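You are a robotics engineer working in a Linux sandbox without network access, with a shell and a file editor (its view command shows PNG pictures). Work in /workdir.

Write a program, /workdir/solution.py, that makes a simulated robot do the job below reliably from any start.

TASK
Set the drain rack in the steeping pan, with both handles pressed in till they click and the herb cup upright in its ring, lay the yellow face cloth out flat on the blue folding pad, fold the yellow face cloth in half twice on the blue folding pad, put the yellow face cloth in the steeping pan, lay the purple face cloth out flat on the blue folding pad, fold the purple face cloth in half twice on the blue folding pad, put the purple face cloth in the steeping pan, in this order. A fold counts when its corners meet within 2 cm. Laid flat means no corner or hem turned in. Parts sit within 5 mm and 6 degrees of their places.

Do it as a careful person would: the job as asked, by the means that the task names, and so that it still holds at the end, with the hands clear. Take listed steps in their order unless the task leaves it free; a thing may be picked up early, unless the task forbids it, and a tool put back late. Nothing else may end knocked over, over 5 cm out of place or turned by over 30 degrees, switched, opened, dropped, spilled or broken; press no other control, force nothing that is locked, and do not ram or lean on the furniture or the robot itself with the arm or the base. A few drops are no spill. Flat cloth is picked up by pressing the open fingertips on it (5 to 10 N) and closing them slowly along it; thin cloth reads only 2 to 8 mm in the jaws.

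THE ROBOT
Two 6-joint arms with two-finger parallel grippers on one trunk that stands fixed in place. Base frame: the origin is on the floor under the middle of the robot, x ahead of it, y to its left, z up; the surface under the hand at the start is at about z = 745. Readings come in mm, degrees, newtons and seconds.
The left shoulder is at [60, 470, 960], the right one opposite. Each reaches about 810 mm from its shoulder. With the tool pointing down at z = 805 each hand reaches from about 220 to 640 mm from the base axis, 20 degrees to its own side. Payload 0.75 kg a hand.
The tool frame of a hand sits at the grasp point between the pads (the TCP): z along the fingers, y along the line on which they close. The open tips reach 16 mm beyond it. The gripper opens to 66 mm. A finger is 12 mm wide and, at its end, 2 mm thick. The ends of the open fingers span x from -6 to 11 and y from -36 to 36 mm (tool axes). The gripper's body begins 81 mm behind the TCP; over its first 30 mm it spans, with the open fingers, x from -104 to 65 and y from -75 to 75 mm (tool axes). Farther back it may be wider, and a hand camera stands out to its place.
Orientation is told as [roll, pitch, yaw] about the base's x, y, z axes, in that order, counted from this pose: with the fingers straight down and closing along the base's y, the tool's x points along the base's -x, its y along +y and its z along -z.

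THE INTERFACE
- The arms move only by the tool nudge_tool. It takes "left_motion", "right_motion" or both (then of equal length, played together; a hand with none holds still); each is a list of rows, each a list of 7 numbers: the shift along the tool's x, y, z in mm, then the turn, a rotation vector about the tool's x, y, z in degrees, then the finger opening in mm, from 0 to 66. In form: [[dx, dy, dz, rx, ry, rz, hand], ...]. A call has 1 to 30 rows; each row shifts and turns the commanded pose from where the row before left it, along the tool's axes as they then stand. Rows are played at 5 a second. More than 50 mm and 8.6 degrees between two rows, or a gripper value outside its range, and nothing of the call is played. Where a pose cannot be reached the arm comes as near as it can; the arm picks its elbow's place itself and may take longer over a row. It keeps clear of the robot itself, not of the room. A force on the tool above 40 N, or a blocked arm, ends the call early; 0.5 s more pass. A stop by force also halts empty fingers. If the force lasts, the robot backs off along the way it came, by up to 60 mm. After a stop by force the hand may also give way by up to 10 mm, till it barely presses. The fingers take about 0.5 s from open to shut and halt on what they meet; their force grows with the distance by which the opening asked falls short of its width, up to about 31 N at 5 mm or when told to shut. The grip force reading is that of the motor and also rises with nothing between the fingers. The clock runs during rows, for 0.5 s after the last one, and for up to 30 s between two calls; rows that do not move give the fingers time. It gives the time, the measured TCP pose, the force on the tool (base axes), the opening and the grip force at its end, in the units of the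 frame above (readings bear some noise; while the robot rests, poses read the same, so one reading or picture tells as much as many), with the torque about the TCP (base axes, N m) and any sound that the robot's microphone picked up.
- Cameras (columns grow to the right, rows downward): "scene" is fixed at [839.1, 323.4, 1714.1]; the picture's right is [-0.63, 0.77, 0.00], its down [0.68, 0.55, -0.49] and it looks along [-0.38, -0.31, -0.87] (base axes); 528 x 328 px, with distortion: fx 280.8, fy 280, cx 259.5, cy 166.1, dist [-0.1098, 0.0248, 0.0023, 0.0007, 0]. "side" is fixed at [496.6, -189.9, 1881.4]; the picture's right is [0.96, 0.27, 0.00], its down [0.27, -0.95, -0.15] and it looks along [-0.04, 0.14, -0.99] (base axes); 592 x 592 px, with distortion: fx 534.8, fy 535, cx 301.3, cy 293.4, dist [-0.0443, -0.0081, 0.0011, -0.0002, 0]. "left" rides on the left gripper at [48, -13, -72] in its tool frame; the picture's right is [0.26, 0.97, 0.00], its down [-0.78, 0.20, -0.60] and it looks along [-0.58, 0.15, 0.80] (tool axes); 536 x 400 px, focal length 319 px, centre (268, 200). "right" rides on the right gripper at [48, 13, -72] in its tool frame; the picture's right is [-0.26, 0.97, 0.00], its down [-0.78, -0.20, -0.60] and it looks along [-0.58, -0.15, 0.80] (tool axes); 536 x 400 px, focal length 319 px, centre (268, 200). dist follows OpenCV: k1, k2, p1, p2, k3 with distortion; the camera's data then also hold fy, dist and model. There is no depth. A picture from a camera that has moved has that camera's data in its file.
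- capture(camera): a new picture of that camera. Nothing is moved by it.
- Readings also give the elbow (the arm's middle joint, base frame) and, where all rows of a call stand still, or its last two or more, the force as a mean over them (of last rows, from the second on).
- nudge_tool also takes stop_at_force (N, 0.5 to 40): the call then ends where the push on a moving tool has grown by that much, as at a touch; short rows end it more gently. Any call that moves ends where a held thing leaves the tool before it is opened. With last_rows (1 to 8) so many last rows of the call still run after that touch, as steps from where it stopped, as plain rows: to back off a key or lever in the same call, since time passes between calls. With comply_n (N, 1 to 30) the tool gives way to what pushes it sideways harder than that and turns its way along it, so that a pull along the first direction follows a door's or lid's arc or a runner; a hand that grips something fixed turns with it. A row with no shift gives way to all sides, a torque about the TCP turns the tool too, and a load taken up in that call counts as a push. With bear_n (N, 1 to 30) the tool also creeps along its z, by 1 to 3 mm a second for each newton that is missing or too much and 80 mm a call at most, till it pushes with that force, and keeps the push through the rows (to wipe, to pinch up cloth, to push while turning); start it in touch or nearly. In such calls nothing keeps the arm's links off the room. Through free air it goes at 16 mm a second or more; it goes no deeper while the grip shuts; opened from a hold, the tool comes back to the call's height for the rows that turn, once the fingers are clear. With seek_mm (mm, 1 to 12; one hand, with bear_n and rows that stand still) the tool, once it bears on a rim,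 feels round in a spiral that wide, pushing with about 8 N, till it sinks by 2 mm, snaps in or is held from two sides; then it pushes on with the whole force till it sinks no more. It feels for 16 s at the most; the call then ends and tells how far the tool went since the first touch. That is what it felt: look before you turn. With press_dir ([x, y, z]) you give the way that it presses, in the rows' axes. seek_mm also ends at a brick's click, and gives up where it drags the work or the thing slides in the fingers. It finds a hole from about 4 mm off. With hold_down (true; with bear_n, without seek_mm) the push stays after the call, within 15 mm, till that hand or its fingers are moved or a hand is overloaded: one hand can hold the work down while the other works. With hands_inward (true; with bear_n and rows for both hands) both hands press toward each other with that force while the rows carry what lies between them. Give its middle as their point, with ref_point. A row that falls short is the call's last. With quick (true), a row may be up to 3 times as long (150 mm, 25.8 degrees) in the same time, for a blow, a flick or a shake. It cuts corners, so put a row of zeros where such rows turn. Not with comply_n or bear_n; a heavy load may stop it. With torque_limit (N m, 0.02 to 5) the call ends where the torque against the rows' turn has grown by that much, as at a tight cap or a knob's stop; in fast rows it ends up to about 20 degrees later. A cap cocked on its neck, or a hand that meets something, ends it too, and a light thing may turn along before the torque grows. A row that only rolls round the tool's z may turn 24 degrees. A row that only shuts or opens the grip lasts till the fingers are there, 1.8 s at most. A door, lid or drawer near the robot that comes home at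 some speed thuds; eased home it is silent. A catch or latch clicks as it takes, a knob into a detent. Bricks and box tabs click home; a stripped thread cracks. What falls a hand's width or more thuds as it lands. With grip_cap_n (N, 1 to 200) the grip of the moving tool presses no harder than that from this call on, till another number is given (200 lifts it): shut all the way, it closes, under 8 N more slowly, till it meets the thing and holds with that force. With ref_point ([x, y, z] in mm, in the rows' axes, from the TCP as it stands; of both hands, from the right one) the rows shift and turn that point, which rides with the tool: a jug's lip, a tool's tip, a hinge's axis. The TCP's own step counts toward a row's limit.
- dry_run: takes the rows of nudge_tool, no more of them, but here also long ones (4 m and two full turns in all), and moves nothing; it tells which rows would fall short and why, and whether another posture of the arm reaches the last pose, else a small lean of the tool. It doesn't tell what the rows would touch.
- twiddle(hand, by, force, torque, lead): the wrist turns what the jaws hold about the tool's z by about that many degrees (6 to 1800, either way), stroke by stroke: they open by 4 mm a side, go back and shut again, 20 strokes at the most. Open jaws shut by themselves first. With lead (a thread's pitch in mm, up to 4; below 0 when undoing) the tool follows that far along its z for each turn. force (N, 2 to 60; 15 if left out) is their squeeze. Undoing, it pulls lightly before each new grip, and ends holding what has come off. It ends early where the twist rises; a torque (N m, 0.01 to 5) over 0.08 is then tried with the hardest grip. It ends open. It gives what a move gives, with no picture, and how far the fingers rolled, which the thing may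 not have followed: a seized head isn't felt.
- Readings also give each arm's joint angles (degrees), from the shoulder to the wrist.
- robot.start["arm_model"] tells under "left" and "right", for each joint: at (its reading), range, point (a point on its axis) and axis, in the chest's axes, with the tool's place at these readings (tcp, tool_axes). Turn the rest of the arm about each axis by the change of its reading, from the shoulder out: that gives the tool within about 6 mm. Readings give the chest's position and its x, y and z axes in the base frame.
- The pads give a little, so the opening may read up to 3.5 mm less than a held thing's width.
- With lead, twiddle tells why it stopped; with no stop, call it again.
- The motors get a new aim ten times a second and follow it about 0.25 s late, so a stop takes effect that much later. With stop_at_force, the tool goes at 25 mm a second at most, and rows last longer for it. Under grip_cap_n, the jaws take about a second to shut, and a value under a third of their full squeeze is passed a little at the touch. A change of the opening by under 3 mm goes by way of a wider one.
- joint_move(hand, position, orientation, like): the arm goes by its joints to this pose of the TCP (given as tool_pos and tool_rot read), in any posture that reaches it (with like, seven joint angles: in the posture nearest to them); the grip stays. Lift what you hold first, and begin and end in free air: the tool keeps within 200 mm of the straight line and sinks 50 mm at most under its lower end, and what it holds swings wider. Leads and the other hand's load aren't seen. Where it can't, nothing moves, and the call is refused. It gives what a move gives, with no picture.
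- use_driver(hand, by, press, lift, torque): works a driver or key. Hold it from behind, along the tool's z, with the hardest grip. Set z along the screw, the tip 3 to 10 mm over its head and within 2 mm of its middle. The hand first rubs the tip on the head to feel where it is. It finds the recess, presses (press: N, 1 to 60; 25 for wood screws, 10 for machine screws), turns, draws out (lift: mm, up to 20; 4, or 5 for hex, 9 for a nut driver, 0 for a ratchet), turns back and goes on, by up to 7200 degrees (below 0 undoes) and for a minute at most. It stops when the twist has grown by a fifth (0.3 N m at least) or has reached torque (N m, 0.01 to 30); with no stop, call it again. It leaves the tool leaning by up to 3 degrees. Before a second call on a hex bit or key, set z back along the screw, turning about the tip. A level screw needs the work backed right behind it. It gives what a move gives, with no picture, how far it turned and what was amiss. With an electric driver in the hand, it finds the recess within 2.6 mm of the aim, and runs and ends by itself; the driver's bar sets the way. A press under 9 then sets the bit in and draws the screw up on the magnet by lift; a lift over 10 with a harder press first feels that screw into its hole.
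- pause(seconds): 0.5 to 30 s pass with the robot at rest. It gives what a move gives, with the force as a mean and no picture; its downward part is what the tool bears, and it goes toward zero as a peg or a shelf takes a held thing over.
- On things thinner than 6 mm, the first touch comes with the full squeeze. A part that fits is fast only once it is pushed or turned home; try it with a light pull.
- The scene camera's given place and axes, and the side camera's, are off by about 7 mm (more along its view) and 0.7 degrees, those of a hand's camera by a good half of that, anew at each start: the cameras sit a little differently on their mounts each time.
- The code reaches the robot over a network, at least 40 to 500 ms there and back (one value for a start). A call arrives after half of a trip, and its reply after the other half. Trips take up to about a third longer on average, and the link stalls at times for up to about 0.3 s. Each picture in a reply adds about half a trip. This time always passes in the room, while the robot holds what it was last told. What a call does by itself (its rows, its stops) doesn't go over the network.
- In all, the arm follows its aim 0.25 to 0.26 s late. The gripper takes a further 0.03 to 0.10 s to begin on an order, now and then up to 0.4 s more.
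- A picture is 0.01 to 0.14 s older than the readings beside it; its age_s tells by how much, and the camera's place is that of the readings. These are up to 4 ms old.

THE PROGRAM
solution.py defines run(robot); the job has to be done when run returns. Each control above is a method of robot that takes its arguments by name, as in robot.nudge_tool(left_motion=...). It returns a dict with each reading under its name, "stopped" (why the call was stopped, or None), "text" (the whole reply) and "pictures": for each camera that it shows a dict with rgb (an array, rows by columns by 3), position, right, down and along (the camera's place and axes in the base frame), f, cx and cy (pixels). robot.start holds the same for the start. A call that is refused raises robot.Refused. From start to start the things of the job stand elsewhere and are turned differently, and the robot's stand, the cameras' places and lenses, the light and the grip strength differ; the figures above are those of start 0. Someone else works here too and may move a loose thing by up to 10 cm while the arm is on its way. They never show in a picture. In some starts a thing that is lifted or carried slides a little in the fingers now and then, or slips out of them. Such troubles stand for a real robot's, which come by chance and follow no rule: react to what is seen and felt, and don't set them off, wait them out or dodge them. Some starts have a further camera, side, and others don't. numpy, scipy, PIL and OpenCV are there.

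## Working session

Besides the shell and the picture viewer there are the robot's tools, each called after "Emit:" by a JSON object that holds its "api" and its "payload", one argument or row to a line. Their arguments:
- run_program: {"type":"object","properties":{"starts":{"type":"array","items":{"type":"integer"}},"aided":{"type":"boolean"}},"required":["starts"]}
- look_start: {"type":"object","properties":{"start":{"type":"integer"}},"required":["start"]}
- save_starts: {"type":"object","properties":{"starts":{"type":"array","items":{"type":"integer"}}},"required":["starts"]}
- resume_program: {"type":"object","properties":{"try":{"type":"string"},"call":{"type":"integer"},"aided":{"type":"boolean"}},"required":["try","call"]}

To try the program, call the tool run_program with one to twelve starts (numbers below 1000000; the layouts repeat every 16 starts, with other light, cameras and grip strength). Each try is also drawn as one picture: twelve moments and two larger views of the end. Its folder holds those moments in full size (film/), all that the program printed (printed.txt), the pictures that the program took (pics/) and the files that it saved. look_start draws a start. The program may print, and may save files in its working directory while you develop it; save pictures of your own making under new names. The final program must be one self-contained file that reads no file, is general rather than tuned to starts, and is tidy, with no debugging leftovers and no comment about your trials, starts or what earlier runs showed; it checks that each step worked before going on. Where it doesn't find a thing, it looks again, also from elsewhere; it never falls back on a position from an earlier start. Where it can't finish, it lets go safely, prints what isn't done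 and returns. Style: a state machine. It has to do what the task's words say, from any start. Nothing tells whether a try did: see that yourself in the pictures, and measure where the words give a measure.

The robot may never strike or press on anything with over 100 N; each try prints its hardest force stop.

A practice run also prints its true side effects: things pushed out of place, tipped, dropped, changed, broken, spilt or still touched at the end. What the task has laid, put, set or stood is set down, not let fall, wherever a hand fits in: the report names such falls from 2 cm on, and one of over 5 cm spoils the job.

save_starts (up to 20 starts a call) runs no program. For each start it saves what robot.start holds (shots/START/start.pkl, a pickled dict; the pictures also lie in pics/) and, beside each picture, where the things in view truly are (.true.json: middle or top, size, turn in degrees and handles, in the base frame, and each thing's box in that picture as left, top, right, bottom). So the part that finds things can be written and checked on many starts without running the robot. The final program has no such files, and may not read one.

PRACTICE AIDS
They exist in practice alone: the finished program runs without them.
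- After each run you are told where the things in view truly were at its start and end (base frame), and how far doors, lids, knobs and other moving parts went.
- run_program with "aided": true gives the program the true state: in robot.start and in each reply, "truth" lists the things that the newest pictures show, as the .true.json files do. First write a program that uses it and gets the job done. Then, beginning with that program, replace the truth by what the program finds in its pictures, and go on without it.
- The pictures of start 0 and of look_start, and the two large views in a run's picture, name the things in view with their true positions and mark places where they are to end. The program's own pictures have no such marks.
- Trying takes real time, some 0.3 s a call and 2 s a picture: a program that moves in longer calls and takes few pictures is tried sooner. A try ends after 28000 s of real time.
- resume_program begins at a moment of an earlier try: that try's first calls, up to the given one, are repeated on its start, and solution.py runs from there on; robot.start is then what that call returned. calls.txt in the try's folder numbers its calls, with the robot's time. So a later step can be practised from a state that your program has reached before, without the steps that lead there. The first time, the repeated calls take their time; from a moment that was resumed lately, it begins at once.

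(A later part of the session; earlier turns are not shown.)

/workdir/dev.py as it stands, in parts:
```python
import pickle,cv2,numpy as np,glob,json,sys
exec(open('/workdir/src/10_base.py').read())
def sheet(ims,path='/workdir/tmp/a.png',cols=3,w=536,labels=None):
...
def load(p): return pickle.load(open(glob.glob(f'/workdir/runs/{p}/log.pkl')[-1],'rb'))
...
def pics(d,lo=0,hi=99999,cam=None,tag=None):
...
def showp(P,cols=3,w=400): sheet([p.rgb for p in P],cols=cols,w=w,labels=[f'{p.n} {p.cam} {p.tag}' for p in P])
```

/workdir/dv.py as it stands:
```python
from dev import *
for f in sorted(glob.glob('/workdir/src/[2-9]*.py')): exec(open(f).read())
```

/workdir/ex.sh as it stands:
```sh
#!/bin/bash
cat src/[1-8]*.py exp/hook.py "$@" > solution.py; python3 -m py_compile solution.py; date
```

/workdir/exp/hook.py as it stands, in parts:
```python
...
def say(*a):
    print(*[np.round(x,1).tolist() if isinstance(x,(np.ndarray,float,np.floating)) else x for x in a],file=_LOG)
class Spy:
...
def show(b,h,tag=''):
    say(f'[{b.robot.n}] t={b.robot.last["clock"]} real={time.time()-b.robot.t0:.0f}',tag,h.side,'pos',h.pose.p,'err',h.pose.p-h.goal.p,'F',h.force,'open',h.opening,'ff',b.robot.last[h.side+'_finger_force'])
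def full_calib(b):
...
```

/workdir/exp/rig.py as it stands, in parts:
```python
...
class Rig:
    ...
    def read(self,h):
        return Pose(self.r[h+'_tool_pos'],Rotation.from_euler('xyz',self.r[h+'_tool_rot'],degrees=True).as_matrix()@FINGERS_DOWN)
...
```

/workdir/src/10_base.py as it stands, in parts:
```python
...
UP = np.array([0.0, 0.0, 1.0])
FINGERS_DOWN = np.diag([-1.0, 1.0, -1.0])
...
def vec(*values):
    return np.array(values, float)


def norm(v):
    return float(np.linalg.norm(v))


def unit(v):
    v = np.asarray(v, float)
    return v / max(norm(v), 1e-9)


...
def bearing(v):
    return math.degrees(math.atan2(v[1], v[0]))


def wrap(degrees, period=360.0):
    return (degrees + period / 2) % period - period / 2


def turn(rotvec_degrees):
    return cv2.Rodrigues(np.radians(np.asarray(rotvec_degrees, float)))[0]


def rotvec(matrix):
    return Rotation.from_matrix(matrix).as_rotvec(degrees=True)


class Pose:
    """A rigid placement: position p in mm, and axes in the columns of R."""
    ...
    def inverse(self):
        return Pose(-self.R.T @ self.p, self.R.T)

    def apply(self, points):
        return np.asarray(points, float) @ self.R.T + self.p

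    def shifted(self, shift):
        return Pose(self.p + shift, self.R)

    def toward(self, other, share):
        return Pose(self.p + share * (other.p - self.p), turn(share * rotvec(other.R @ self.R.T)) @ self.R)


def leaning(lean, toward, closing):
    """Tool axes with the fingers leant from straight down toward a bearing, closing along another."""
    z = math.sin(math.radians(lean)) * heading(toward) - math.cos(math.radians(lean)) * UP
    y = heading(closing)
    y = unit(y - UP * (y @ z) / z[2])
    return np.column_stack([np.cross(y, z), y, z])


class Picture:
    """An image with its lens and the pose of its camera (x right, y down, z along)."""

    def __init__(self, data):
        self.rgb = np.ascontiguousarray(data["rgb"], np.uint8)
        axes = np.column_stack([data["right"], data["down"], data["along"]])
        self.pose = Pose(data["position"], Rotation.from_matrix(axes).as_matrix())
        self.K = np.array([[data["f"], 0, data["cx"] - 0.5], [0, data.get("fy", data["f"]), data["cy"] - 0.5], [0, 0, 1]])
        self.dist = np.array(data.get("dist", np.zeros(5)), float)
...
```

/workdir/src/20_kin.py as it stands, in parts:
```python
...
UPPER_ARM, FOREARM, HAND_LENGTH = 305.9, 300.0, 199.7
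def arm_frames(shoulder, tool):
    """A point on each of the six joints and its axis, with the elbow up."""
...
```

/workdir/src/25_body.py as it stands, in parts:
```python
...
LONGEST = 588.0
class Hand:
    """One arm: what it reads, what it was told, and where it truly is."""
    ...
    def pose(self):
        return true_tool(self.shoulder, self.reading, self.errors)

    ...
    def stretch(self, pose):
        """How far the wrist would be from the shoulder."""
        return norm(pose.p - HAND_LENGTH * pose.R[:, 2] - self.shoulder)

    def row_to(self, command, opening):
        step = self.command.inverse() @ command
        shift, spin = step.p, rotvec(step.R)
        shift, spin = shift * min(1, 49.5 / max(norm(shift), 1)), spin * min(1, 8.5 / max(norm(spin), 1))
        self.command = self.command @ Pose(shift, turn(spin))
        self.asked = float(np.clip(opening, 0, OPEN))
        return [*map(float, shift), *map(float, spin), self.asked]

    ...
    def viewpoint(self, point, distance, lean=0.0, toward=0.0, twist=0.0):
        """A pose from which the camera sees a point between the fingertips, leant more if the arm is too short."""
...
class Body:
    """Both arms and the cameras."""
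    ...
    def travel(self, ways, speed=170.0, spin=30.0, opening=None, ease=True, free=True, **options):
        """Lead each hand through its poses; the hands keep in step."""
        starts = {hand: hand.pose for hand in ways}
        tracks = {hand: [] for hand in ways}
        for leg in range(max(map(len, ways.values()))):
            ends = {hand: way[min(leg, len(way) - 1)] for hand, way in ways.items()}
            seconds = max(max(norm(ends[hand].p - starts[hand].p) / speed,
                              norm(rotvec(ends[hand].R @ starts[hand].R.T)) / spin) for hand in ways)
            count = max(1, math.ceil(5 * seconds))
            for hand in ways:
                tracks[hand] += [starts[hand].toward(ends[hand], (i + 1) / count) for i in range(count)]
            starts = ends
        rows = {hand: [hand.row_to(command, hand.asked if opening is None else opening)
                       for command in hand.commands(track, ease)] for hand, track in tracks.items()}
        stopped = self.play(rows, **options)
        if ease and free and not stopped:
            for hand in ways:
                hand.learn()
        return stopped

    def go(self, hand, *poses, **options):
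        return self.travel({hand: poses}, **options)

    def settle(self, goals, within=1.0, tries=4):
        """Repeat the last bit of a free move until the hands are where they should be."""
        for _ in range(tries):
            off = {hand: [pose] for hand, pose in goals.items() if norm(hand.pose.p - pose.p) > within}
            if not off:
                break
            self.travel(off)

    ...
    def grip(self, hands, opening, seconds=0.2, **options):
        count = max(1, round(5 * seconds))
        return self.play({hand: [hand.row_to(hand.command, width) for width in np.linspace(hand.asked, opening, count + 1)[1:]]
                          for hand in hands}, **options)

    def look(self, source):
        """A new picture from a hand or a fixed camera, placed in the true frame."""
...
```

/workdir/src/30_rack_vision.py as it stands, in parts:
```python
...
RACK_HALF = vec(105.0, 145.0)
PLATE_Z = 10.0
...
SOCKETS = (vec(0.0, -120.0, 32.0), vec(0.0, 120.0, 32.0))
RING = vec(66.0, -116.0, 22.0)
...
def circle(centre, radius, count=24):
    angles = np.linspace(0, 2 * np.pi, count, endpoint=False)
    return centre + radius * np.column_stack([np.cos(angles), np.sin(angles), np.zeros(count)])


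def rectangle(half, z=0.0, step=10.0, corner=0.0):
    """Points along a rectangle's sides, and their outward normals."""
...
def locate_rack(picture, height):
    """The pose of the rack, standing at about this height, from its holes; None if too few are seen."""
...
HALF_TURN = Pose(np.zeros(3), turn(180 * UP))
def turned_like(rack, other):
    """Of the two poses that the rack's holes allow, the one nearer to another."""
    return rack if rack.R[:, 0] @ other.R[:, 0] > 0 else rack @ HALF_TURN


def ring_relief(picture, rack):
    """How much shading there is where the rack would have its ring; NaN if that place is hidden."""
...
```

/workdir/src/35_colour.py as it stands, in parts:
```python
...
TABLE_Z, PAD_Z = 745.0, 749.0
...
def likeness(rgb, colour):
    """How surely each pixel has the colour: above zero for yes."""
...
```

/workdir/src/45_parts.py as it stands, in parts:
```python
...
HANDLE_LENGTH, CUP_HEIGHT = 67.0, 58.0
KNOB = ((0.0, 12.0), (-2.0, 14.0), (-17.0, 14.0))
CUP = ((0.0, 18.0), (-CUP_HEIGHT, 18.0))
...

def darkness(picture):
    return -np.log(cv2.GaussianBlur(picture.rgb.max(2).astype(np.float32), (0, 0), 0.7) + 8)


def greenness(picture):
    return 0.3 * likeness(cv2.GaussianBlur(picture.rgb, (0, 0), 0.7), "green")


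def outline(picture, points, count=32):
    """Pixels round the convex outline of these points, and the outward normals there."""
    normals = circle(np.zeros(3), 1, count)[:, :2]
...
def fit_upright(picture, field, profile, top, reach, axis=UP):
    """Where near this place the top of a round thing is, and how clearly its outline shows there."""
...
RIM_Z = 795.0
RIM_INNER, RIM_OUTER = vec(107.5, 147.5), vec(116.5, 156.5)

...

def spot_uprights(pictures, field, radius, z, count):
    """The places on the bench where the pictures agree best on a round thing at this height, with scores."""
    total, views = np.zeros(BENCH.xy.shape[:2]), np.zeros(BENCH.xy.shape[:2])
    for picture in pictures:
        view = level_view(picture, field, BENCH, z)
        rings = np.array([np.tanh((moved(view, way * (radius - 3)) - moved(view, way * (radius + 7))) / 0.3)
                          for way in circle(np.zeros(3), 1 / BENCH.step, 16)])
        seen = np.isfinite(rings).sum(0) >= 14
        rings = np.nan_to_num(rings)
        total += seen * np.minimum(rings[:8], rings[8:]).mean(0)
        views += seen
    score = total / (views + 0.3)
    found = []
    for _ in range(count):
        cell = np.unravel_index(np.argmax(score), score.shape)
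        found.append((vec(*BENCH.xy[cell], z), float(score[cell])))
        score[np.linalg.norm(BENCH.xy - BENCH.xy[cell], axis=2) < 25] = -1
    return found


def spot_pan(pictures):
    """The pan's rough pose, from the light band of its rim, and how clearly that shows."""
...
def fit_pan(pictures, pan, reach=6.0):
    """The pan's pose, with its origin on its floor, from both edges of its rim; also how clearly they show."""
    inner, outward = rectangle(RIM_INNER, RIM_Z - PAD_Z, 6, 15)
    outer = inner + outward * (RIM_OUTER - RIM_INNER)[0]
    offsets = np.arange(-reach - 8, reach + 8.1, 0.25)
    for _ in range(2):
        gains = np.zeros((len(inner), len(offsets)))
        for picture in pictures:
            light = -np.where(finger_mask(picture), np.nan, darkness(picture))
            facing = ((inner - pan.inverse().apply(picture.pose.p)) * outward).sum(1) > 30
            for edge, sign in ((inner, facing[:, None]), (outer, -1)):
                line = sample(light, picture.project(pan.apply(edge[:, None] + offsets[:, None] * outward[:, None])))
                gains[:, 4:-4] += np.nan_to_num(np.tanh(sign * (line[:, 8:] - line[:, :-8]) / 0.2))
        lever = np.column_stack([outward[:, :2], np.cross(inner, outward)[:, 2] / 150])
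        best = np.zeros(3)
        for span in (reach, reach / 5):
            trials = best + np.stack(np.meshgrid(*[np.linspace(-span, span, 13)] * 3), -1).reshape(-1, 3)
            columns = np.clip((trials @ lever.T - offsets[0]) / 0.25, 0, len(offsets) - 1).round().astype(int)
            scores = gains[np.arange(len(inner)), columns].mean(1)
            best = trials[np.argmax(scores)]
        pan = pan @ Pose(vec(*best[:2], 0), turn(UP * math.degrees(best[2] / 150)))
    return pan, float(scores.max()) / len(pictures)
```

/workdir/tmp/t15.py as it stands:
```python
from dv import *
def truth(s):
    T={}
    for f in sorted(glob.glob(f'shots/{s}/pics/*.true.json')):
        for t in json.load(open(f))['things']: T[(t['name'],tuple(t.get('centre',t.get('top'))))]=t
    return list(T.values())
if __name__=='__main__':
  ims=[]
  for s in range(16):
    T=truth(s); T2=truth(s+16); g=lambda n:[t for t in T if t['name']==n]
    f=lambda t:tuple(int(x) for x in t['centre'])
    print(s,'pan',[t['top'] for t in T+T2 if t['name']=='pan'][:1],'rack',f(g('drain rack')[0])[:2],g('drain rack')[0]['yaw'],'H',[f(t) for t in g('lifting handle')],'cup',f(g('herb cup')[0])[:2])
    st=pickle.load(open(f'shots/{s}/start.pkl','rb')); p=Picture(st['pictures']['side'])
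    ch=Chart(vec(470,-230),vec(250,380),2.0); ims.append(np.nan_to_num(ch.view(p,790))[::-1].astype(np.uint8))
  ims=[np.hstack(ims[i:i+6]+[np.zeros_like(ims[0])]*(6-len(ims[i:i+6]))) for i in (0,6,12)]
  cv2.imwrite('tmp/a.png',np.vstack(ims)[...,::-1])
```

```bash
cd /workdir && for s in 1 5 8; do echo == $s; grep -E "^\[[0-9]|#|held|knob|moved" runs/007_start$s/dev.log | sed -E 's/([0-9]\.[0-9])[0-9]+/\1/g; s/right pos \[[^]]*\]//; s/real=[0-9]+//' | cut -c1-150; done; cat > tmp/t17.py <<'E'
from dv import *
P=[p for p in pics(1,lo=72) if p.cam!='side'][:4]; showp(P,cols=2,w=536)
E
timeout 60 ./py tmp/t17.py
```

```text
== 1
[0.7, -0.1, -0.0, -3.3, -0.7, 2.2, -0.3, 2.6, -0.4, -0.2, 0.0, -0.2, -0.0, 1.4, 0.2, -1.9, -0.3, 0.4, 0.3]
knob [316.3, -22.7, 816.0] 0.7
knob [316.3, -22.4, 816.0] 0.7
[52] t=77.7  above  err [1.1, 1.5, 1.6] F [6.4, 9.7, 1.0] open 66.1 ff 0.0
knob [316.6, -22.6, 816.0] 0.7
[54] t=79.8  at  err [-0.0, -0.5, -0.7] F [-2.1, -4.4, -2.1] open 66.1 ff 0.1
[54] t=79.8  at  err [-0.0, -0.5, -0.7] F [-2.1, -4.4, -2.1] open 66.1 ff 0.1
[56] t=82.6  gripped  err [-0.0, -0.2, -0.3] F [-1.8, -3.4, -0.4] open 26.4 ff 25.5
held [0.5, 0.0, -6.5]
rack moved [0.3, 0.0, -0.1]
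[62] t=90.1  over  err [-0.8, -0.6, -0.2] F [4.6, 3.2, -1.1] open 26.4 ff 25.7
[63] t=91.5  over  err [0.2, 0.2, 0.5] F [1.4, 0.3, -1.6] open 26.4 ff 25.6
[66] t=93.3  z0 depth [0.4   0.4 0.2]  err [0.5, 0.5, 0.3] F [2.7, 2.6, 6.3] open 26.4 ff 25.9
[67] t=94.4  z-5 depth [-0.4 -0.1 -5.8]  err [-0.5, -0.1, -0.9] F [-13.6, -11.5, 1.8] open 26.4 ff 25.9
[68] t=95.3  z-10 depth [ 0.5  0.8  -9.9]  err [0.5, 0.8, 0.1] F [-0.1, 0.3, 4.4] open 26.4 ff 25.4
[69] t=96.5  z-15 depth [  0.6    0.5 -15.2]  err [0.7, 0.5, -0.2] F [2.5, 1.8, 5.6] open 26.4 ff 25.4
   # 70 nudge_tool 97.4 None ['heard: snap']
[70] t=97.4  z-20 depth [  0.9   1.0 -17.9]  err [1.0, 1.1, 2.1] F [0.9, 0.4, 8.3] open 26.4 ff 25.8
[71] t=98.5  z-25 depth [  1.3   0.9 -18.4 ]  err [1.4, 1.0, 6.6] F [5.4, 4.3, 18.7] open 26.4 ff 25.7
[72] t=99.8  z-30 depth [  1.6   1.1 -19.4]  err [1.7, 1.2, 10.6] F [0.8, -0.2, 20.2] open 26.4 ff 25.9
[73] t=101.4  z-35 depth [  2.1   1.7 -20.4]  err [2.2, 1.8, 14.5] F [-5.1, -4.0, 22.9] open 26.4 ff 26.0
   # 76 nudge_tool 119.0 None ['the right tool went since the first touch: [-3.8, -0.3, -4.6]']
[76] t=119.0  seek depth [ -1.8   1.1 -24.8]  err [-1.7, 1.2, 10.2] F [1.2, -2.3, 13.0] open 24.5 ff 25.4
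[79] t=121.4  lift  err [-4.8, -4.1, -10.6] F [-2.3, -2.7, -5.7] open 24.0 ff 25.6
[82] t=124.3  lift  err [-3.6, -3.3, -12.3] F [-2.8, -1.9, -6.6] open 24.0 ff 24.6
== 5
[0.4, 0.0, -0.0, -1.4, -1.2, 0.9, 0.7, 2.8, 0.4, -0.1, 0.1, 0.5, 0.8, 1.4, -3.6, -4.3, 0.1, 0.1, 0.1]
knob [324.3, -209.0, 812.0] 0.6
knob [324.3, -210.6, 812.0] 0.5
[48] t=68.5  above  err [-0.3, 0.5, 0.3] F [-0.9, -0.9, 0.2] open 66.0 ff 0.1
knob [324.7, -210.3, 812.0] 0.5
[50] t=70.5  at  err [-0.2, -0.9, -0.8] F [1.5, 0.3, -2.7] open 66.0 ff 0.0
[51] t=71.7  at  err [-0.1, 0.3, -0.8] F [2.5, 1.3, -1.3] open 66.0 ff 0.0
[53] t=74.1  gripped  err [-0.4, -0.1, -0.3] F [-3.0, -3.3, -0.5] open 26.4 ff 30.4
held [-0.7, 0.0, -6.6]
rack moved [0.4, 0.3, -1.2]
[59] t=81.2  over  err [-1.0, 0.2, -2.0] F [-18.3, -13.6, -3.0] open 26.4 ff 30.6
[63] t=86.2  over  err [-1.1, -1.0, -5.0] F [-8.1, -6.7, -3.4] open 26.4 ff 30.4
[66] t=87.7  z0 depth [0.1 1.1 0.3]  err [0.1, 1.2, 0.3] F [-10.3, -7.9, 1.1] open 26.4 ff 30.2
[67] t=88.7  z-5 depth [ 0.2 -0.2 -4.9]  err [0.3, -0.3, 0.1] F [6.6, 4.0, 5.0] open 26.4 ff 31.3
[68] t=89.8  z-10 depth [  0.3  -0.3 -10.0]  err [0.4, -0.4, -0.1] F [0.5, 0.7, 5.2] open 26.4 ff 30.6
[69] t=90.6  z-15 depth [  0.3  -0.0 -14.2]  err [0.4, -0.1, 0.7] F [5.9, 3.6, 5.1] open 26.4 ff 30.3
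[70] t=91.7  z-20 depth [  0.6   -0.1 -16.9]  err [0.7, -0.2, 3.0] F [2.7, 2.1, 7.7] open 26.4 ff 30.1
   # 71 nudge_tool 92.8 None ['heard: snap']
[71] t=92.8  z-25 depth [  0.6  -0.1 -18.0]  err [0.7, -0.2, 6.9] F [5.9, 3.7, 14.9] open 26.4 ff 29.7
[72] t=94.0  z-30 depth [  0.9  -0.0 -18.2]  err [1.0, -0.1, 11.7] F [9.2, 4.0, 19.3] open 26.4 ff 30.4
[73] t=95.5  z-35 depth [  1.6   0.5 -19.3]  err [1.7, 0.5, 15.6] F [3.0, 0.4, 20.6] open 26.4 ff 31.1
   # 76 nudge_tool 112.8 None ['the right tool went since the first touch: [-0.4, -1.3, -4.4]']
[76] t=112.8  seek depth [  0.8  -1.0 -23.8]  err [1.0, -0.9, 11.1] F [-0.0, -2.0, 12.4] open 24.7 ff 32.7
[79] t=115.0  lift  err [-7.3, -1.5, -10.8] F [-9.4, -7.2, -7.4] open 24.4 ff 32.7
[82] t=117.8  lift  err [-5.7, -0.3, -10.8] F [17.3, 11.8, -1.9] open 24.4 ff 32.5
== 8
[0.2, -0.3, 0.3, -1.8, -1.7, 0.1, -0.1, -0.0, 0.4, -0.0, -0.1, -0.7, -0.3, -3.6, 1.2, 0.5, -0.0, 0.3, 0.2]
knob [401.3, -193.5, 816.0] 0.6
knob [401.8, -193.8, 816.0] 0.6
[50] t=66.4  above  err [-0.2, 0.8, -0.3] F [3.6, 4.2, 0.3] open 66.0 ff 0.1
knob [402.0, -193.8, 816.0] 0.6
[52] t=68.2  at  err [-2.5, -1.4, -1.4] F [-1.8, 0.5, -2.7] open 66.0 ff 0.0
[55] t=71.8  at  err [0.0, 0.2, 0.2] F [-2.1, -1.1, -2.9] open 66.0 ff 0.0
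[57] t=73.8  gripped  err [0.4, -0.2, 0.3] F [-0.2, 1.0, -1.1] open 26.6 ff 28.1
held [-1.0, 0.0, -5.8]
rack moved [-0.2, 0.6, -0.2]
[63] t=80.5  over  err [-0.4, 0.4, -1.7] F [-11.4, -20.2, -2.1] open 26.3 ff 28.3
[67] t=85.4  over  err [0.2, 0.0, -0.1] F [-8.2, -15.9, -2.1] open 26.4 ff 28.1
[70] t=86.8  z0 depth [0.7  1.2 5.0]  err [0.8, 1.3, 5.1] F [6.4, 10.3, 2.4] open 26.3 ff 28.2
[71] t=88.0  z-5 depth [ 0.0  0.2 -5.6]  err [0.1, 0.3, -0.6] F [3.2, 4.6, 5.1] open 26.4 ff 27.9
[72] t=88.8  z-10 depth [ 0.0    -0.1 -9.8]  err [0.1, -0.1, 0.2] F [3.8, 5.4, 3.7] open 26.4 ff 27.7
[73] t=89.8  z-15 depth [ -0.2   0.1 -14.9]  err [-0.2, 0.2, 0.1] F [3.6, 7.3, 5.6] open 26.4 ff 28.2
[74] t=90.8  z-20 depth [  0.2   0.3 -16.4 ]  err [0.3, 0.4, 3.5] F [2.3, 4.9, 8.7] open 26.4 ff 27.8
   # 75 nudge_tool 91.8 None ['heard: snap']
[75] t=91.8  z-25 depth [  0.1   0.5    -17.5]  err [0.2, 0.6, 7.4] F [3.5, 7.9, 15.1] open 26.4 ff 28.2
[76] t=93.0  z-30 depth [  0.2   0.7  -17.6]  err [0.3, 0.8, 12.3] F [3.7, 8.2, 18.1] open 26.4 ff 28.0
[77] t=94.4  z-35 depth [  0.2    0.8 -17.7]  err [0.3, 0.9, 17.3] F [-8.2, -16.0, 17.6] open 26.4 ff 27.5
   # 80 nudge_tool 108.3 stopped in row 10 (right hand): it sank and bears again, or is held from two sides; the commanded pose is now the measured on
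[80] t=108.3  seek depth [ -0.0  -0.2 -24.3]  err [0.0, 0.0, 0.0] F [-1.9, -2.1, 11.9] open 24.3 ff 28.7
[83] t=110.2  lift  err [-0.5, 0.7, 7.1] F [-6.2, -11.4, -7.2] open 24.3 ff 29.1
[86] t=112.4  lift  err [-0.9, 1.5, 7.3] F [-5.3, -8.3, -6.3] open 24.3 ff 28.6
```

```bash
cd /workdir && python3 - <<'E'
p='src/10_base.py'; s=open(p).read()
a=s.index("def leaning"); b=s.index("class Picture")
s=s[:a]+'''def tilted(azimuth, lean):
    """Tool axes with the fingers leant from straight down toward an azimuth, closing level across it."""
    return turn(UP * azimuth) @ turn([0, -lean, 0]) @ FINGERS_DOWN


def angle_about(axis, a, b):
    return math.degrees(math.atan2(np.cross(a, b) @ axis, a @ b))


'''+s[b:]
open(p,'w').write(s)
p='src/25_body.py'; s=open(p).read()
s=s.replace('''    def row_to(''','''    def margin(self, pose):
        """How far a pose lies inside what the arm does with ease, in mm or degrees; below zero it lies outside."""
        points, axes = arm_frames(self.shoulder, pose)
        bend = angle_about(axes[4], axes[3], axes[5])
        return min(LONGEST - self.stretch(pose), norm((points[3] - self.shoulder)[:2]) - 150, bend - 20, 118 - bend,
                   120 - abs(angle_about(axes[3], axes[1], axes[4])), 160 - abs(angle_about(axes[5], axes[4], pose.R[:, 1])))

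    def within_reach(self, pose):
        """The pose, drawn level toward the shoulder as far as the arm is too short for it."""
        wrist = pose.p - HAND_LENGTH * pose.R[:, 2] - self.shoulder
        excess = norm(wrist[:2]) - math.sqrt(max((LONGEST + 6) ** 2 - wrist[2] ** 2, 0))
        return pose.shifted(-max(excess, 0) * unit(wrist * (1, 1, 0)))

    def between(self, a, b, count):
        """Poses from one to another; the tool swings about the upright the way that its wrist can go."""
        facings = [bearing(np.cross(pose.R[:, 1], UP)) for pose in (a, b)]
        outward = [bearing(pose.p - self.shoulder) for pose in (a, b)]
        swing = wrap(facings[1] - outward[1]) - wrap(facings[0] - outward[0]) + wrap(outward[1] - outward[0])
        unswung = Pose(b.p, turn(-UP * swing) @ b.R)
        poses = [(a.toward(unswung, share), share) for share in np.linspace(0, 1, count + 1)[1:]]
        return [Pose(pose.p, turn(UP * swing * share) @ pose.R) for pose, share in poses]

    def row_to(''')
s=s.replace('''            seconds = max(max(norm(ends[hand].p - starts[hand].p) / speed,
                              norm(rotvec(ends[hand].R @ starts[hand].R.T)) / spin) for hand in ways)
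            count = max(1, math.ceil(5 * seconds))
            for hand in ways:
                tracks[hand] += [starts[hand].toward(ends[hand], (i + 1) / count) for i in range(count)]
''','''            seconds = 0.2
            for hand in ways:
                first = hand.between(starts[hand], ends[hand], 4)[0]
                seconds = max(seconds, 4 * norm(first.p - starts[hand].p) / speed,
                              4 * norm(rotvec(first.R @ starts[hand].R.T)) / spin)
            for hand in ways:
                tracks[hand] += map(hand.within_reach, hand.between(starts[hand], ends[hand], math.ceil(5 * seconds)))
''')
s=s.replace('''    def settle(self, goals, within=1.0, tries=4):''','''    def settle(self, goals, within=1.0, tries=3):''')
s=s.replace("if norm(hand.pose.p - pose.p) > within}","if norm((hand.pose.p - pose.p) * (1, 1, 0.3)) > within}")
open(p,'w').write(s)
p='src/45_parts.py'; s=open(p).read()
s=s.replace("vec(107.5, 147.5), vec(116.5, 156.5)","vec(107.0, 147.0), vec(115.5, 155.5)")
s=s.replace("for edge, sign in ((inner, facing[:, None]), (outer, -1)):","for edge, sign in ((inner, facing[:, None]), (outer, facing[:, None] - 1.0)):")
s=s.replace("def spot_uprights(pictures, field, radius, z, count):","def spot_uprights(pictures, field, radius, z, count):")
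s=s.replace('''def darkness(picture):
    return -np.log(cv2.GaussianBlur(picture.rgb.max(2).astype(np.float32), (0, 0), 0.7) + 8)
''','''def darkness(picture):
    return -np.log(cv2.GaussianBlur(picture.rgb.max(2).astype(np.float32), (0, 0), 0.7) + 8)


def blackness(picture):
    """Darkness that does not count where it has the colour of a cloth or of the cup."""
    smooth = cv2.GaussianBlur(picture.rgb, (0, 0), 1.0)
    coloured = np.max([likeness(smooth, colour) for colour in ("yellow", "purple", "green")], 0) > 0.2
    return np.where(coloured, np.minimum(darkness(picture), -4.8), darkness(picture))
''')
open(p,'w').write(s)
E
cat > src/50_grasp.py <<'E'


# ---------------------------------------------------------------- choosing a grasp

PADS = vec(2.5, 0.0, 6.5)
HAND_BODY = np.array([(x, y, -81) for x in (-104, -60, 0, 65) for y in (-75, -35, 0, 35, 75)]
                     + [(x, y, -62) for x in (35, 65) for y in (-35, 0, 35)], float)
FINGER_BODY = np.array([(x * widen, flare * part, z) for x in (-6, 11) for part in (0, 0.5, 1)
                        for z, flare, widen in ((17, 3, 1), (8, 10, 1.1), (0, 17, 1.2), (-15, 28, 1.5), (-40, 40, 2))])


def gripping(point, R):
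    return Pose(point - R @ PADS, R)


def clearance(pose, opening, posts):
    """The least distance of the hand from the table and from posts given as (x, y, top, radius)."""
    fingers = FINGER_BODY + vec(0, opening / 2, 0)
    points = pose.apply(np.vstack([HAND_BODY, fingers, fingers * (1, -1, 1)]))
    posts = np.reshape(posts, (-1, 4))
    gaps = np.maximum(np.linalg.norm(points[:, None, :2] - posts[:, :2], axis=2) - posts[:, 3], points[:, 2:] - posts[:, 2])
    return min(gaps.min(initial=99), points[:, 2].min() - PAD_Z - PLATE_Z)


def merit(hand, pose, opening, posts, rise=30.0):
    """How well a pose suits: clear of things, within reach also a little higher, and not twisted far."""
    margin = min(hand.margin(pose), hand.margin(pose.shifted(UP * rise)))
    twist = abs(wrap(bearing(np.cross(pose.R[:, 1], UP)) - bearing(pose.p - hand.shoulder)))
    room = clearance(pose, opening, posts)
    return min(room, 14) + 3 * min(room - 4, 0) + 4 * min(margin, 0) - 0.04 * twist


def best_azimuth(hand, point, lean, opening, posts):
    outward = bearing(point - hand.shoulder)
    return max((merit(hand, gripping(point, tilted(azimuth, lean)), opening, posts), azimuth)
               for azimuth in outward + np.arange(-120, 121, 10.0))


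def plan_transfer(hand, source, target, opening, posts):
    """One lean and two azimuths for taking an upright thing at one place and setting it at another."""
    plans = []
    for lean in range(0, 51, 5):
        (first, take), (second, put) = (best_azimuth(hand, point, lean, opening, posts) for point in (source, target))
        plans.append((first + second - 0.2 * lean, lean, take, put))
    return max(plans)[1:]
E
cat > src/60_assembly.py <<'E'


# ---------------------------------------------------------------- the rack, its handles and the cup

PIN_LENGTH, RING_DEPTH = 18.0, 12.0
SEATED_TOP = UP * (HANDLE_LENGTH - PIN_LENGTH)
KNOB_MIDDLE = UP * -9.0
SURVEY_POINTS = ((330, -500), (330, -330), (350, -170), (370, 0), (520, -200), (520, -500))


class Setback(Exception):
    """A step did not work; the state machine looks again and retries."""


class Part:
    """What the hand needs to know of an upright round part."""

    def __init__(self, name, field, profile, length, width, grip_below):
        self.name, self.field, self.profile = name, field, profile
        self.length, self.width, self.grip_below = length, width, grip_below


HANDLE = Part("handle", blackness, KNOB, HANDLE_LENGTH, 28.0, 9.0)
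HERB_CUP = Part("herb cup", greenness, CUP, CUP_HEIGHT, 36.0, 10.0)


class Assembly:
    """Sets the rack in the pan and fits its parts, all with the right hand."""

    def __init__(self, body, rack):
        self.body, self.hand = body, body.right
        self.rack, self.pan, self.cup, self.knobs = rack, None, None, []
        self.seated = [False, False]
        self.ring_votes = []

    def see_rack(self, picture, height=PAD_Z):
        seen = locate_rack(picture, height)
        if seen is not None:
            self.rack = turned_like(seen, self.rack)
            self.ring_votes.append([ring_relief(picture, pose) for pose in (self.rack, self.rack @ HALF_TURN)])
        return seen is not None

    def ring(self):
        here, there = np.nanmedian(np.vstack([self.ring_votes, np.zeros(2)]), 0)
        return (self.rack if here > there else self.rack @ HALF_TURN).apply(RING)

    def seat_of(self, index):
        return self.rack.apply(SOCKETS[index] + SEATED_TOP)

    def rack_in_pan(self):
        if self.pan is None:
            return False
        return norm((self.rack.p - self.pan.p)[:2]) < 12 and self.rack.p[2] < PAD_Z + 4 and self.rack.R[2, 2] > 0.9994

    def posts(self, *but):
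        """Everything that stands up from the bench, except at the places given."""
        posts = [(*top, 14) for top in self.knobs + [self.seat_of(i) for i in (0, 1) if self.seated[i]]]
        posts += [(*self.rack.apply(socket), 11) for socket in SOCKETS]
        posts += [(*self.cup, 18)] if self.cup is not None else []
        posts = [post for post in posts if all(norm(post[:2] - place[:2]) > 15 for place in but)]
        return posts + [(*point, 5) for point in self.pan.apply(rectangle(RIM_INNER + 4, RIM_Z - PAD_Z, 8)[0])]

    def view(self, point, distance=340.0, lean=-10.0, twist=0.0):
        hand = self.hand
        if hand.pose.p[2] < 900:
            self.body.go(hand, hand.pose.shifted(UP * (910 - hand.pose.p[2])), ease=False)
        self.body.go(hand, hand.viewpoint(point, distance, lean, 0, twist), speed=200, spin=36)
        return self.body.look(hand)

    def survey(self, shift=vec(0, 0)):
        """Look over the bench for the rack, the pan, the cup and the loose handles."""
        pictures = [self.view(vec(*(shift + point), 790)) for point in SURVEY_POINTS]
        if not any([self.see_rack(picture) for picture in pictures]):
            raise Setback("the rack was not seen")
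        pan, clearness = spot_pan(pictures)
        if clearness < 0.25:
            raise Setback("the pan was not seen")
        self.pan = fit_pan(pictures, pan)[0]
        (cup, score), = spot_uprights(pictures, greenness, 18, 797, 1)
        self.cup = vec(*cup[:2], TABLE_Z + CUP_HEIGHT) if score > 0.35 else None
        self.knobs = [vec(*place[:2], TABLE_Z + HANDLE_LENGTH + 2)
                      for place, score in spot_uprights(pictures, blackness, 14, 805, 5)
                      if score > 0.45 and (np.abs(self.rack.inverse().apply(place)[:2]) > RACK_HALF).any()]
        self.knobs = self.knobs[:self.seated.count(False)]

    def pinpoint(self, part, top):
        """A part's top, from right above it and from aside; it may have been moved by a hand's width."""
        above = self.view(top, 230, -18)
        top, score = fit_upright(above, part.field, part.profile, top, 12)
        if score < 0.35:
            raise Setback(f"the {part.name} is no longer where it was seen")
        return above, top

    def take(self, part, top, target):
        """Pick a part up for a place; gives its pose in the hand, by its top, and the tool's axes for that place."""
        body, hand, opening = self.body, self.hand, part.width + 22
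        posts = self.posts(top, target)
        above, top = self.pinpoint(part, top)
        below = UP * part.grip_below
        lean, take, put = plan_transfer(hand, top - below, target - below, opening, posts)
        R = tilted(take, lean)
        body.go(hand, gripping(top + UP * 60, R), gripping(top + UP * 28, R), opening=opening, speed=130)
        picture = body.look(hand)
        sights = [fit_upright(picture, part.field, part.profile, top + rise, 4)
                  for rise in np.arange(-4, 4.1, 2)[:, None] * unit(above.pose.p - top)]
        scores = [score - 0.02 * norm(np.cross(found - top, unit(above.pose.p - top))) for found, score in sights]
        if max(scores) < 0.25:
            raise Setback(f"the {part.name} was moved")
        top = sights[int(np.argmax(scores))][0]
        body.go(hand, gripping(top - below, R), speed=60)
        body.settle({hand: gripping(top - below, R)})
        top, score = fit_upright(body.look(hand), part.field, part.profile, top, 3)
        if score < 0.2:
            raise Setback(f"the {part.name} was moved")
        body.grip([hand], 0, 1.0)
        if abs(hand.opening - part.width + 1.5) > 4:
            raise Setback(f"the {part.name} was missed")
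        held = hand.pose.inverse() @ Pose(top, np.eye(3))
        held.p[1] = 0
        return held, tilted(put, lean)

    def carry(self, part, *poses, **options):
        if self.body.go(self.hand, *poses, **options) or self.hand.opening < part.width - 7:
            raise Setback(f"the {part.name} slipped or met something")

    def insert(self, part, top, mouth, depth, press):
        """Take a part and set its foot so deep into an opening of the rack; press is how far the command may lead."""
        body, hand = self.body, self.hand
        held, R = self.take(part, top, mouth() + UP * (part.length - depth))

        def over(height, aside=np.zeros(3)):
            return Pose(mouth() + UP * (part.length + height) + aside - R @ held.p, R)

        rise = RIM_Z + 30 + part.length - (hand.pose @ held).p[2]
        self.carry(part, hand.pose.shifted(UP * rise), over(RIM_Z + 30 - mouth()[2]), speed=130)
        for _ in range(3):
            before = mouth()
            self.see_rack(body.look(hand))
            if norm(mouth() - before) < 8:
                break
            self.carry(part, over(RIM_Z + 30 - mouth()[2]))
        body.heard = ""
        for aside in np.vstack([np.zeros(3), circle(np.zeros(3), 1.8, 4), circle(np.zeros(3), 3.5, 7)]):
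            self.carry(part, over(7, aside), speed=60)
            body.settle({hand: over(7, aside)})
            body.go(hand, over(-8, aside), speed=20, free=False, ease=False)
            if (hand.pose @ held).p[2] < mouth()[2] + part.length - 4:
                break
        else:
            raise Setback(f"the {part.name} did not find its hole")
        for lead in np.arange(min(press, 6), press + 1, 4):
            body.go(hand, over(-depth - lead, aside), speed=25, free=False, ease=False)
            if "snap" in body.heard:
                break
        body.go(hand, hand.pose, free=False)
        self.release(part)

    def release(self, part):
        self.body.grip([self.hand], part.width + 20, 0.6)
        self.body.go(self.hand, self.hand.pose.shifted(UP * 60), speed=100)

    def fit_handle(self):
        if not self.knobs:
            raise Setback("no loose handle was seen")
        index = min((i for i in (0, 1) if not self.seated[i]), key=lambda i: norm(self.seat_of(i) - self.hand.shoulder))
        self.knobs.sort(key=lambda top: norm(top - self.rack.p))
        self.insert(HANDLE, self.knobs.pop(0), lambda: self.rack.apply(SOCKETS[index]), PIN_LENGTH, 18)
        if "snap" not in self.body.heard:
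            raise Setback("the handle did not click")
        self.seated[index] = True

    def fit_cup(self):
        if self.cup is None:
            raise Setback("the herb cup was not seen")
        self.insert(HERB_CUP, self.cup, self.ring, RING_DEPTH, 2)
        self.cup = self.ring() + UP * (CUP_HEIGHT - RING_DEPTH)

    def plan_carry(self, index):
        """A grasp on a seated handle that closes along the rack, in the rack's frame, and the rack's pose in the pan."""
        hand, knob = self.hand, SOCKETS[index] + SEATED_TOP + KNOB_MIDDLE
        posts = self.posts(self.seat_of(index))
        plans = []
        for home in (self.pan, self.pan @ HALF_TURN):
            for azimuth in (0, 180):
                for skew in (-10, 0, 10):
                    for lean in range(-10, 56, 5):
                        grasp = gripping(knob, tilted(azimuth + skew, lean))
                        score = merit(hand, self.rack @ grasp, 48, posts, 10) + merit(hand, home @ grasp, 48, posts, 90)
                        plans.append((score - 0.1 * abs(lean) - 0.5 * abs(skew), len(plans), grasp, home))
        return max(plans)[2:]

    def set_rack(self):
        """Carry the rack by one handle, and dip it into the pan far corner first."""
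        body, hand, index = self.body, self.hand, self.seated.index(True)
        views = [self.view(self.pan.apply(vec(0, along, 40)), 330, -20, twist) for along, twist in ((-50, 20), (50, -20))]
        self.pan, clearness = fit_pan(views, self.pan)
        if clearness < 0.25:
            raise Setback("the pan is no longer where it was seen")
        grasp, home = self.plan_carry(index)
        body.go(hand, (self.rack @ grasp).shifted(UP * 100), (self.rack @ grasp).shifted(UP * 40), opening=48)
        before = self.rack.p
        if not self.see_rack(body.look(hand), self.rack.p[2]) or norm(self.rack.p - before) > 10:
            raise Setback("the rack was moved")
        body.go(hand, self.rack @ grasp, speed=60)
        body.settle({hand: self.rack @ grasp})
        body.grip([hand], 0, 1.0)
        grasp = self.rack.inverse() @ hand.pose
        level = Pose(vec(*self.rack.p[:2], PAD_Z + 85), turn(UP * bearing(self.rack.R[:, 0])))
        self.carry(HANDLE, level @ grasp, home.shifted(UP * 85) @ grasp, speed=130, spin=26)
        far = 1 - 2 * index
        for low in (1, -1, 1):
            self.rack = hand.pose @ grasp.inverse()
            self.see_rack(body.look(hand), self.rack.p[2])
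            grasp = self.rack.inverse() @ hand.pose
            corner, way = vec(low * RACK_HALF[0], far * RACK_HALF[1], 6), []
            for pitch, roll, aside, ahead, height in DIP:
                R = turn([-far * pitch, 0, 0]) @ turn([0, low * roll, 0])
                way.append(home @ Pose(corner + vec(low * aside, far * ahead, height) - R @ corner, R) @ grasp)
            self.carry(HANDLE, way[0], speed=70, spin=14)
            self.carry(HANDLE, *way[1:], speed=30, spin=7, free=False, ease=False)
            self.rack = hand.pose @ grasp.inverse()
            self.see_rack(body.look(hand))
            if self.rack_in_pan():
                break
            self.carry(HANDLE, home.shifted(UP * 85) @ grasp, speed=60, spin=14)
        self.release(HANDLE)


DIP = ((9, 4, -5, -10, 52), (9, 4, -5, -10, 31), (9, 4, 2, -10, 30), (9, 2, 1.5, -8, 18), (9, 0, 0, 3, 12),
       (3, 0, 0, 2, 6), (0, 0, 0, 0, -3))
E
cat >> exp/hook.py <<'E'
def brief(b,names=('drain rack','lifting handle','herb cup','steeping pan')):
    say('   T',' | '.join(f"{t['name'][:6]} {[int(x) for x in t['centre']]} y{t['yaw']:.0f} t{t['tilt']}" for t in (b.robot.truth or []) if t['name'] in names))
def traced(cls,*names):
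    for n in names:
        def mk(f,n):
            def g(self,*a,**k):
                b=getattr(self,'body',self); old=getattr(b,'tag',''); b.tag=n; say(f'> {n} [{b.robot.n}] t={b.robot.last["clock"]} real={time.time()-b.robot.t0:.0f}')
                try: return f(self,*a,**k)
                except Setback as e: say('SETBACK',n,e); raise
                finally: b.tag=old
            return g
        setattr(cls,n,mk(getattr(cls,n),n))
def logged(name,fmt=lambda r:r):
    f=globals()[name]
    def g(*a,**k):
        r=f(*a,**k); x=fmt(r); say('   ',name,*(x if isinstance(x,tuple) else (x,))); return r
    globals()[name]=g
def assemble(b,rack):
    A=Assembly(b,rack)
    for _,p,r in b.sights: A.see_rack(p)
    fresh=False
    for k in range(10):
        try:
            if not fresh: A.survey(); fresh=True; say(*A.knobs,A.cup,A.pan.p)
            if not any(A.seated): A.fit_handle()
            elif not A.rack_in_pan(): A.set_rack(); say('rack',A.rack.p,rotvec(A.rack.R),'pan',A.pan.p,rotvec(A.pan.R))
            elif not all(A.seated): A.fit_handle()
            else: A.fit_cup(); break
        except Setback as e:
            fresh=False; b.grip([b.right],66,0.6)
    return A
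E
cat > exp/e5.py <<'E'
traced(Assembly,'survey','fit_handle','set_rack','fit_cup','take')
logged('fit_upright'); logged('plan_transfer'); logged('fit_pan',lambda r:(r[0].p,bearing(r[0].R[:,0]),r[1]*100)); logged('locate_rack',lambda r:None if r is None else (r.p,rotvec(r.R)))
_go=Body.go
def _go2(self,h,*a,**k):
    r=_go(self,h,*a,**k)
    if not k.get('free',True): show(self,h)
    return r
Body.go=_go2
def run(robot):
    b=Body(Spy(robot)); rack=full_calib(b); L,R=b.left,b.right
    A=assemble(b,rack)
    A.view(A.pan.p); brief(b)
E
./ex.sh exp/e5.py; cat > tmp/t20.py <<'E'
from dv import *
import time
class B: pass
st=pickle.load(open('shots/0/start.pkl','rb')); b=B(); b.right=Hand('right',st)
exec(open('tmp/t15.py').read().split("if __name__")[0])
for s in range(16):
    T=truth(s); g=lambda n:[t for t in T if t['name']==n]; r=g('drain rack')[0]
    A=Assembly(b,Pose(vec(*r['centre'][:2],749),turn(UP*r['yaw']))); pad=g('blue folding pad')[0]['top']; A.pan=Pose(vec(pad[0]+50,pad[1]-335,749),turn(UP*90))
    A.knobs=[vec(*t['centre'][:2],t['foot_top_z'][1]) for t in g('lifting handle')]; A.cup=vec(*g('herb cup')[0]['centre'][:2],803)
    i=min((0,1),key=lambda i:norm(A.seat_of(i)-b.right.shoulder)); A.knobs.sort(key=lambda top: norm(top - A.rack.p)); k=A.knobs.pop(0); t=time.time()
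    P=A.posts(k,A.seat_of(i)); pl=plan_transfer(b.right,k-UP*9,A.seat_of(i)-UP*9,50,P); c=clearance(gripping(k-UP*9,tilted(pl[1],pl[0])),50,P)
    A.seated[i]=True; gr,home=A.plan_carry(i); H=b.right
    print(s,np.round(pl),round(c),'carry lean',round(math.degrees(math.acos(-gr.R[2,2]))),'az',round(bearing(np.cross((A.rack@gr).R[:,1],UP))),round(bearing(np.cross((home@gr).R[:,1],UP))),(home@gr).p.round(),'marg',round(H.margin(A.rack@gr)),round(H.margin(home@gr)),'clr',round(clearance(A.rack@gr,48,A.posts(A.seat_of(i)))),round(clearance(home@gr,48,A.posts(A.seat_of(i)))),round(time.time()-t,1))
E
timeout 200 ./py tmp/t20.py
```

```text
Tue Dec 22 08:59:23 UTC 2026
0 [ 5. 12. 52.] 16 carry lean 5 az 120 90 [ 425. -328.  828.] marg 7 28 clr 51 15 0.9
1 [ 0. 61. 41.] 38 carry lean 0 az -45 90 [ 615. -378.  828.] marg 44 21 clr 52 16 0.7
2 [ 0. 70. 54.] 14 carry lean 0 az 151 90 [ 375. -278.  828.] marg 9 28 clr 52 16 0.6
3 [ 0. 53. 35.] 38 carry lean 0 az -10 90 [ 615. -428.  828.] marg 38 27 clr 52 16 0.6
4 [15. 47. 54.] 21 carry lean 15 az 91 90 [ 375. -279.  828.] marg 3 20 clr 45 14 0.7
5 [ 0. 45. 36.] 30 carry lean 0 az 10 -90 [ 425. -332.  828.] marg 17 30 clr 35 16 0.9
6 [35. 70. 59.] 22 carry lean 35 az 53 90 [ 425. -332.  828.] marg 3 30 clr 49 13 0.9
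7 [ 0. 39. 47.] 16 carry lean 0 az 124 90 [ 425. -328.  828.] marg 27 30 clr 52 16 0.9
8 [15. 39. 61.] 29 carry lean 15 az 60 90 [ 375. -379.  828.] marg 16 23 clr 50 14 0.7
9 [30. 74. 53.] 35 carry lean 30 az 62 90 [ 425. -331.  828.] marg 7 28 clr 49 13 0.6
10 [10. 54. 57.] 14 carry lean 10 az 116 90 [ 375. -279.  828.] marg 3 22 clr 50 14 0.6
11 [ 0. 57. 52.] 38 carry lean 0 az 103 90 [ 375. -328.  828.] marg 10 26 clr 52 16 0.7
12 [ 0. 46. 63.] 21 carry lean 0 az 105 90 [ 375. -278.  828.] marg 10 28 clr 52 15 0.6
13 [ 0. 45. 49.] 18 carry lean 0 az 122 90 [ 375. -378.  828.] marg 46 24 clr 52 16 0.6
14 [ 0. 70. 54.] 15 carry lean 0 az 134 90 [ 425. -328.  828.] marg 37 30 clr 52 16 0.6
15 [ 0. 43. 49.] 29 carry lean 0 az -7 -90 [ 425. -332.  828.] marg 49 30 clr 52 16 0.6
```

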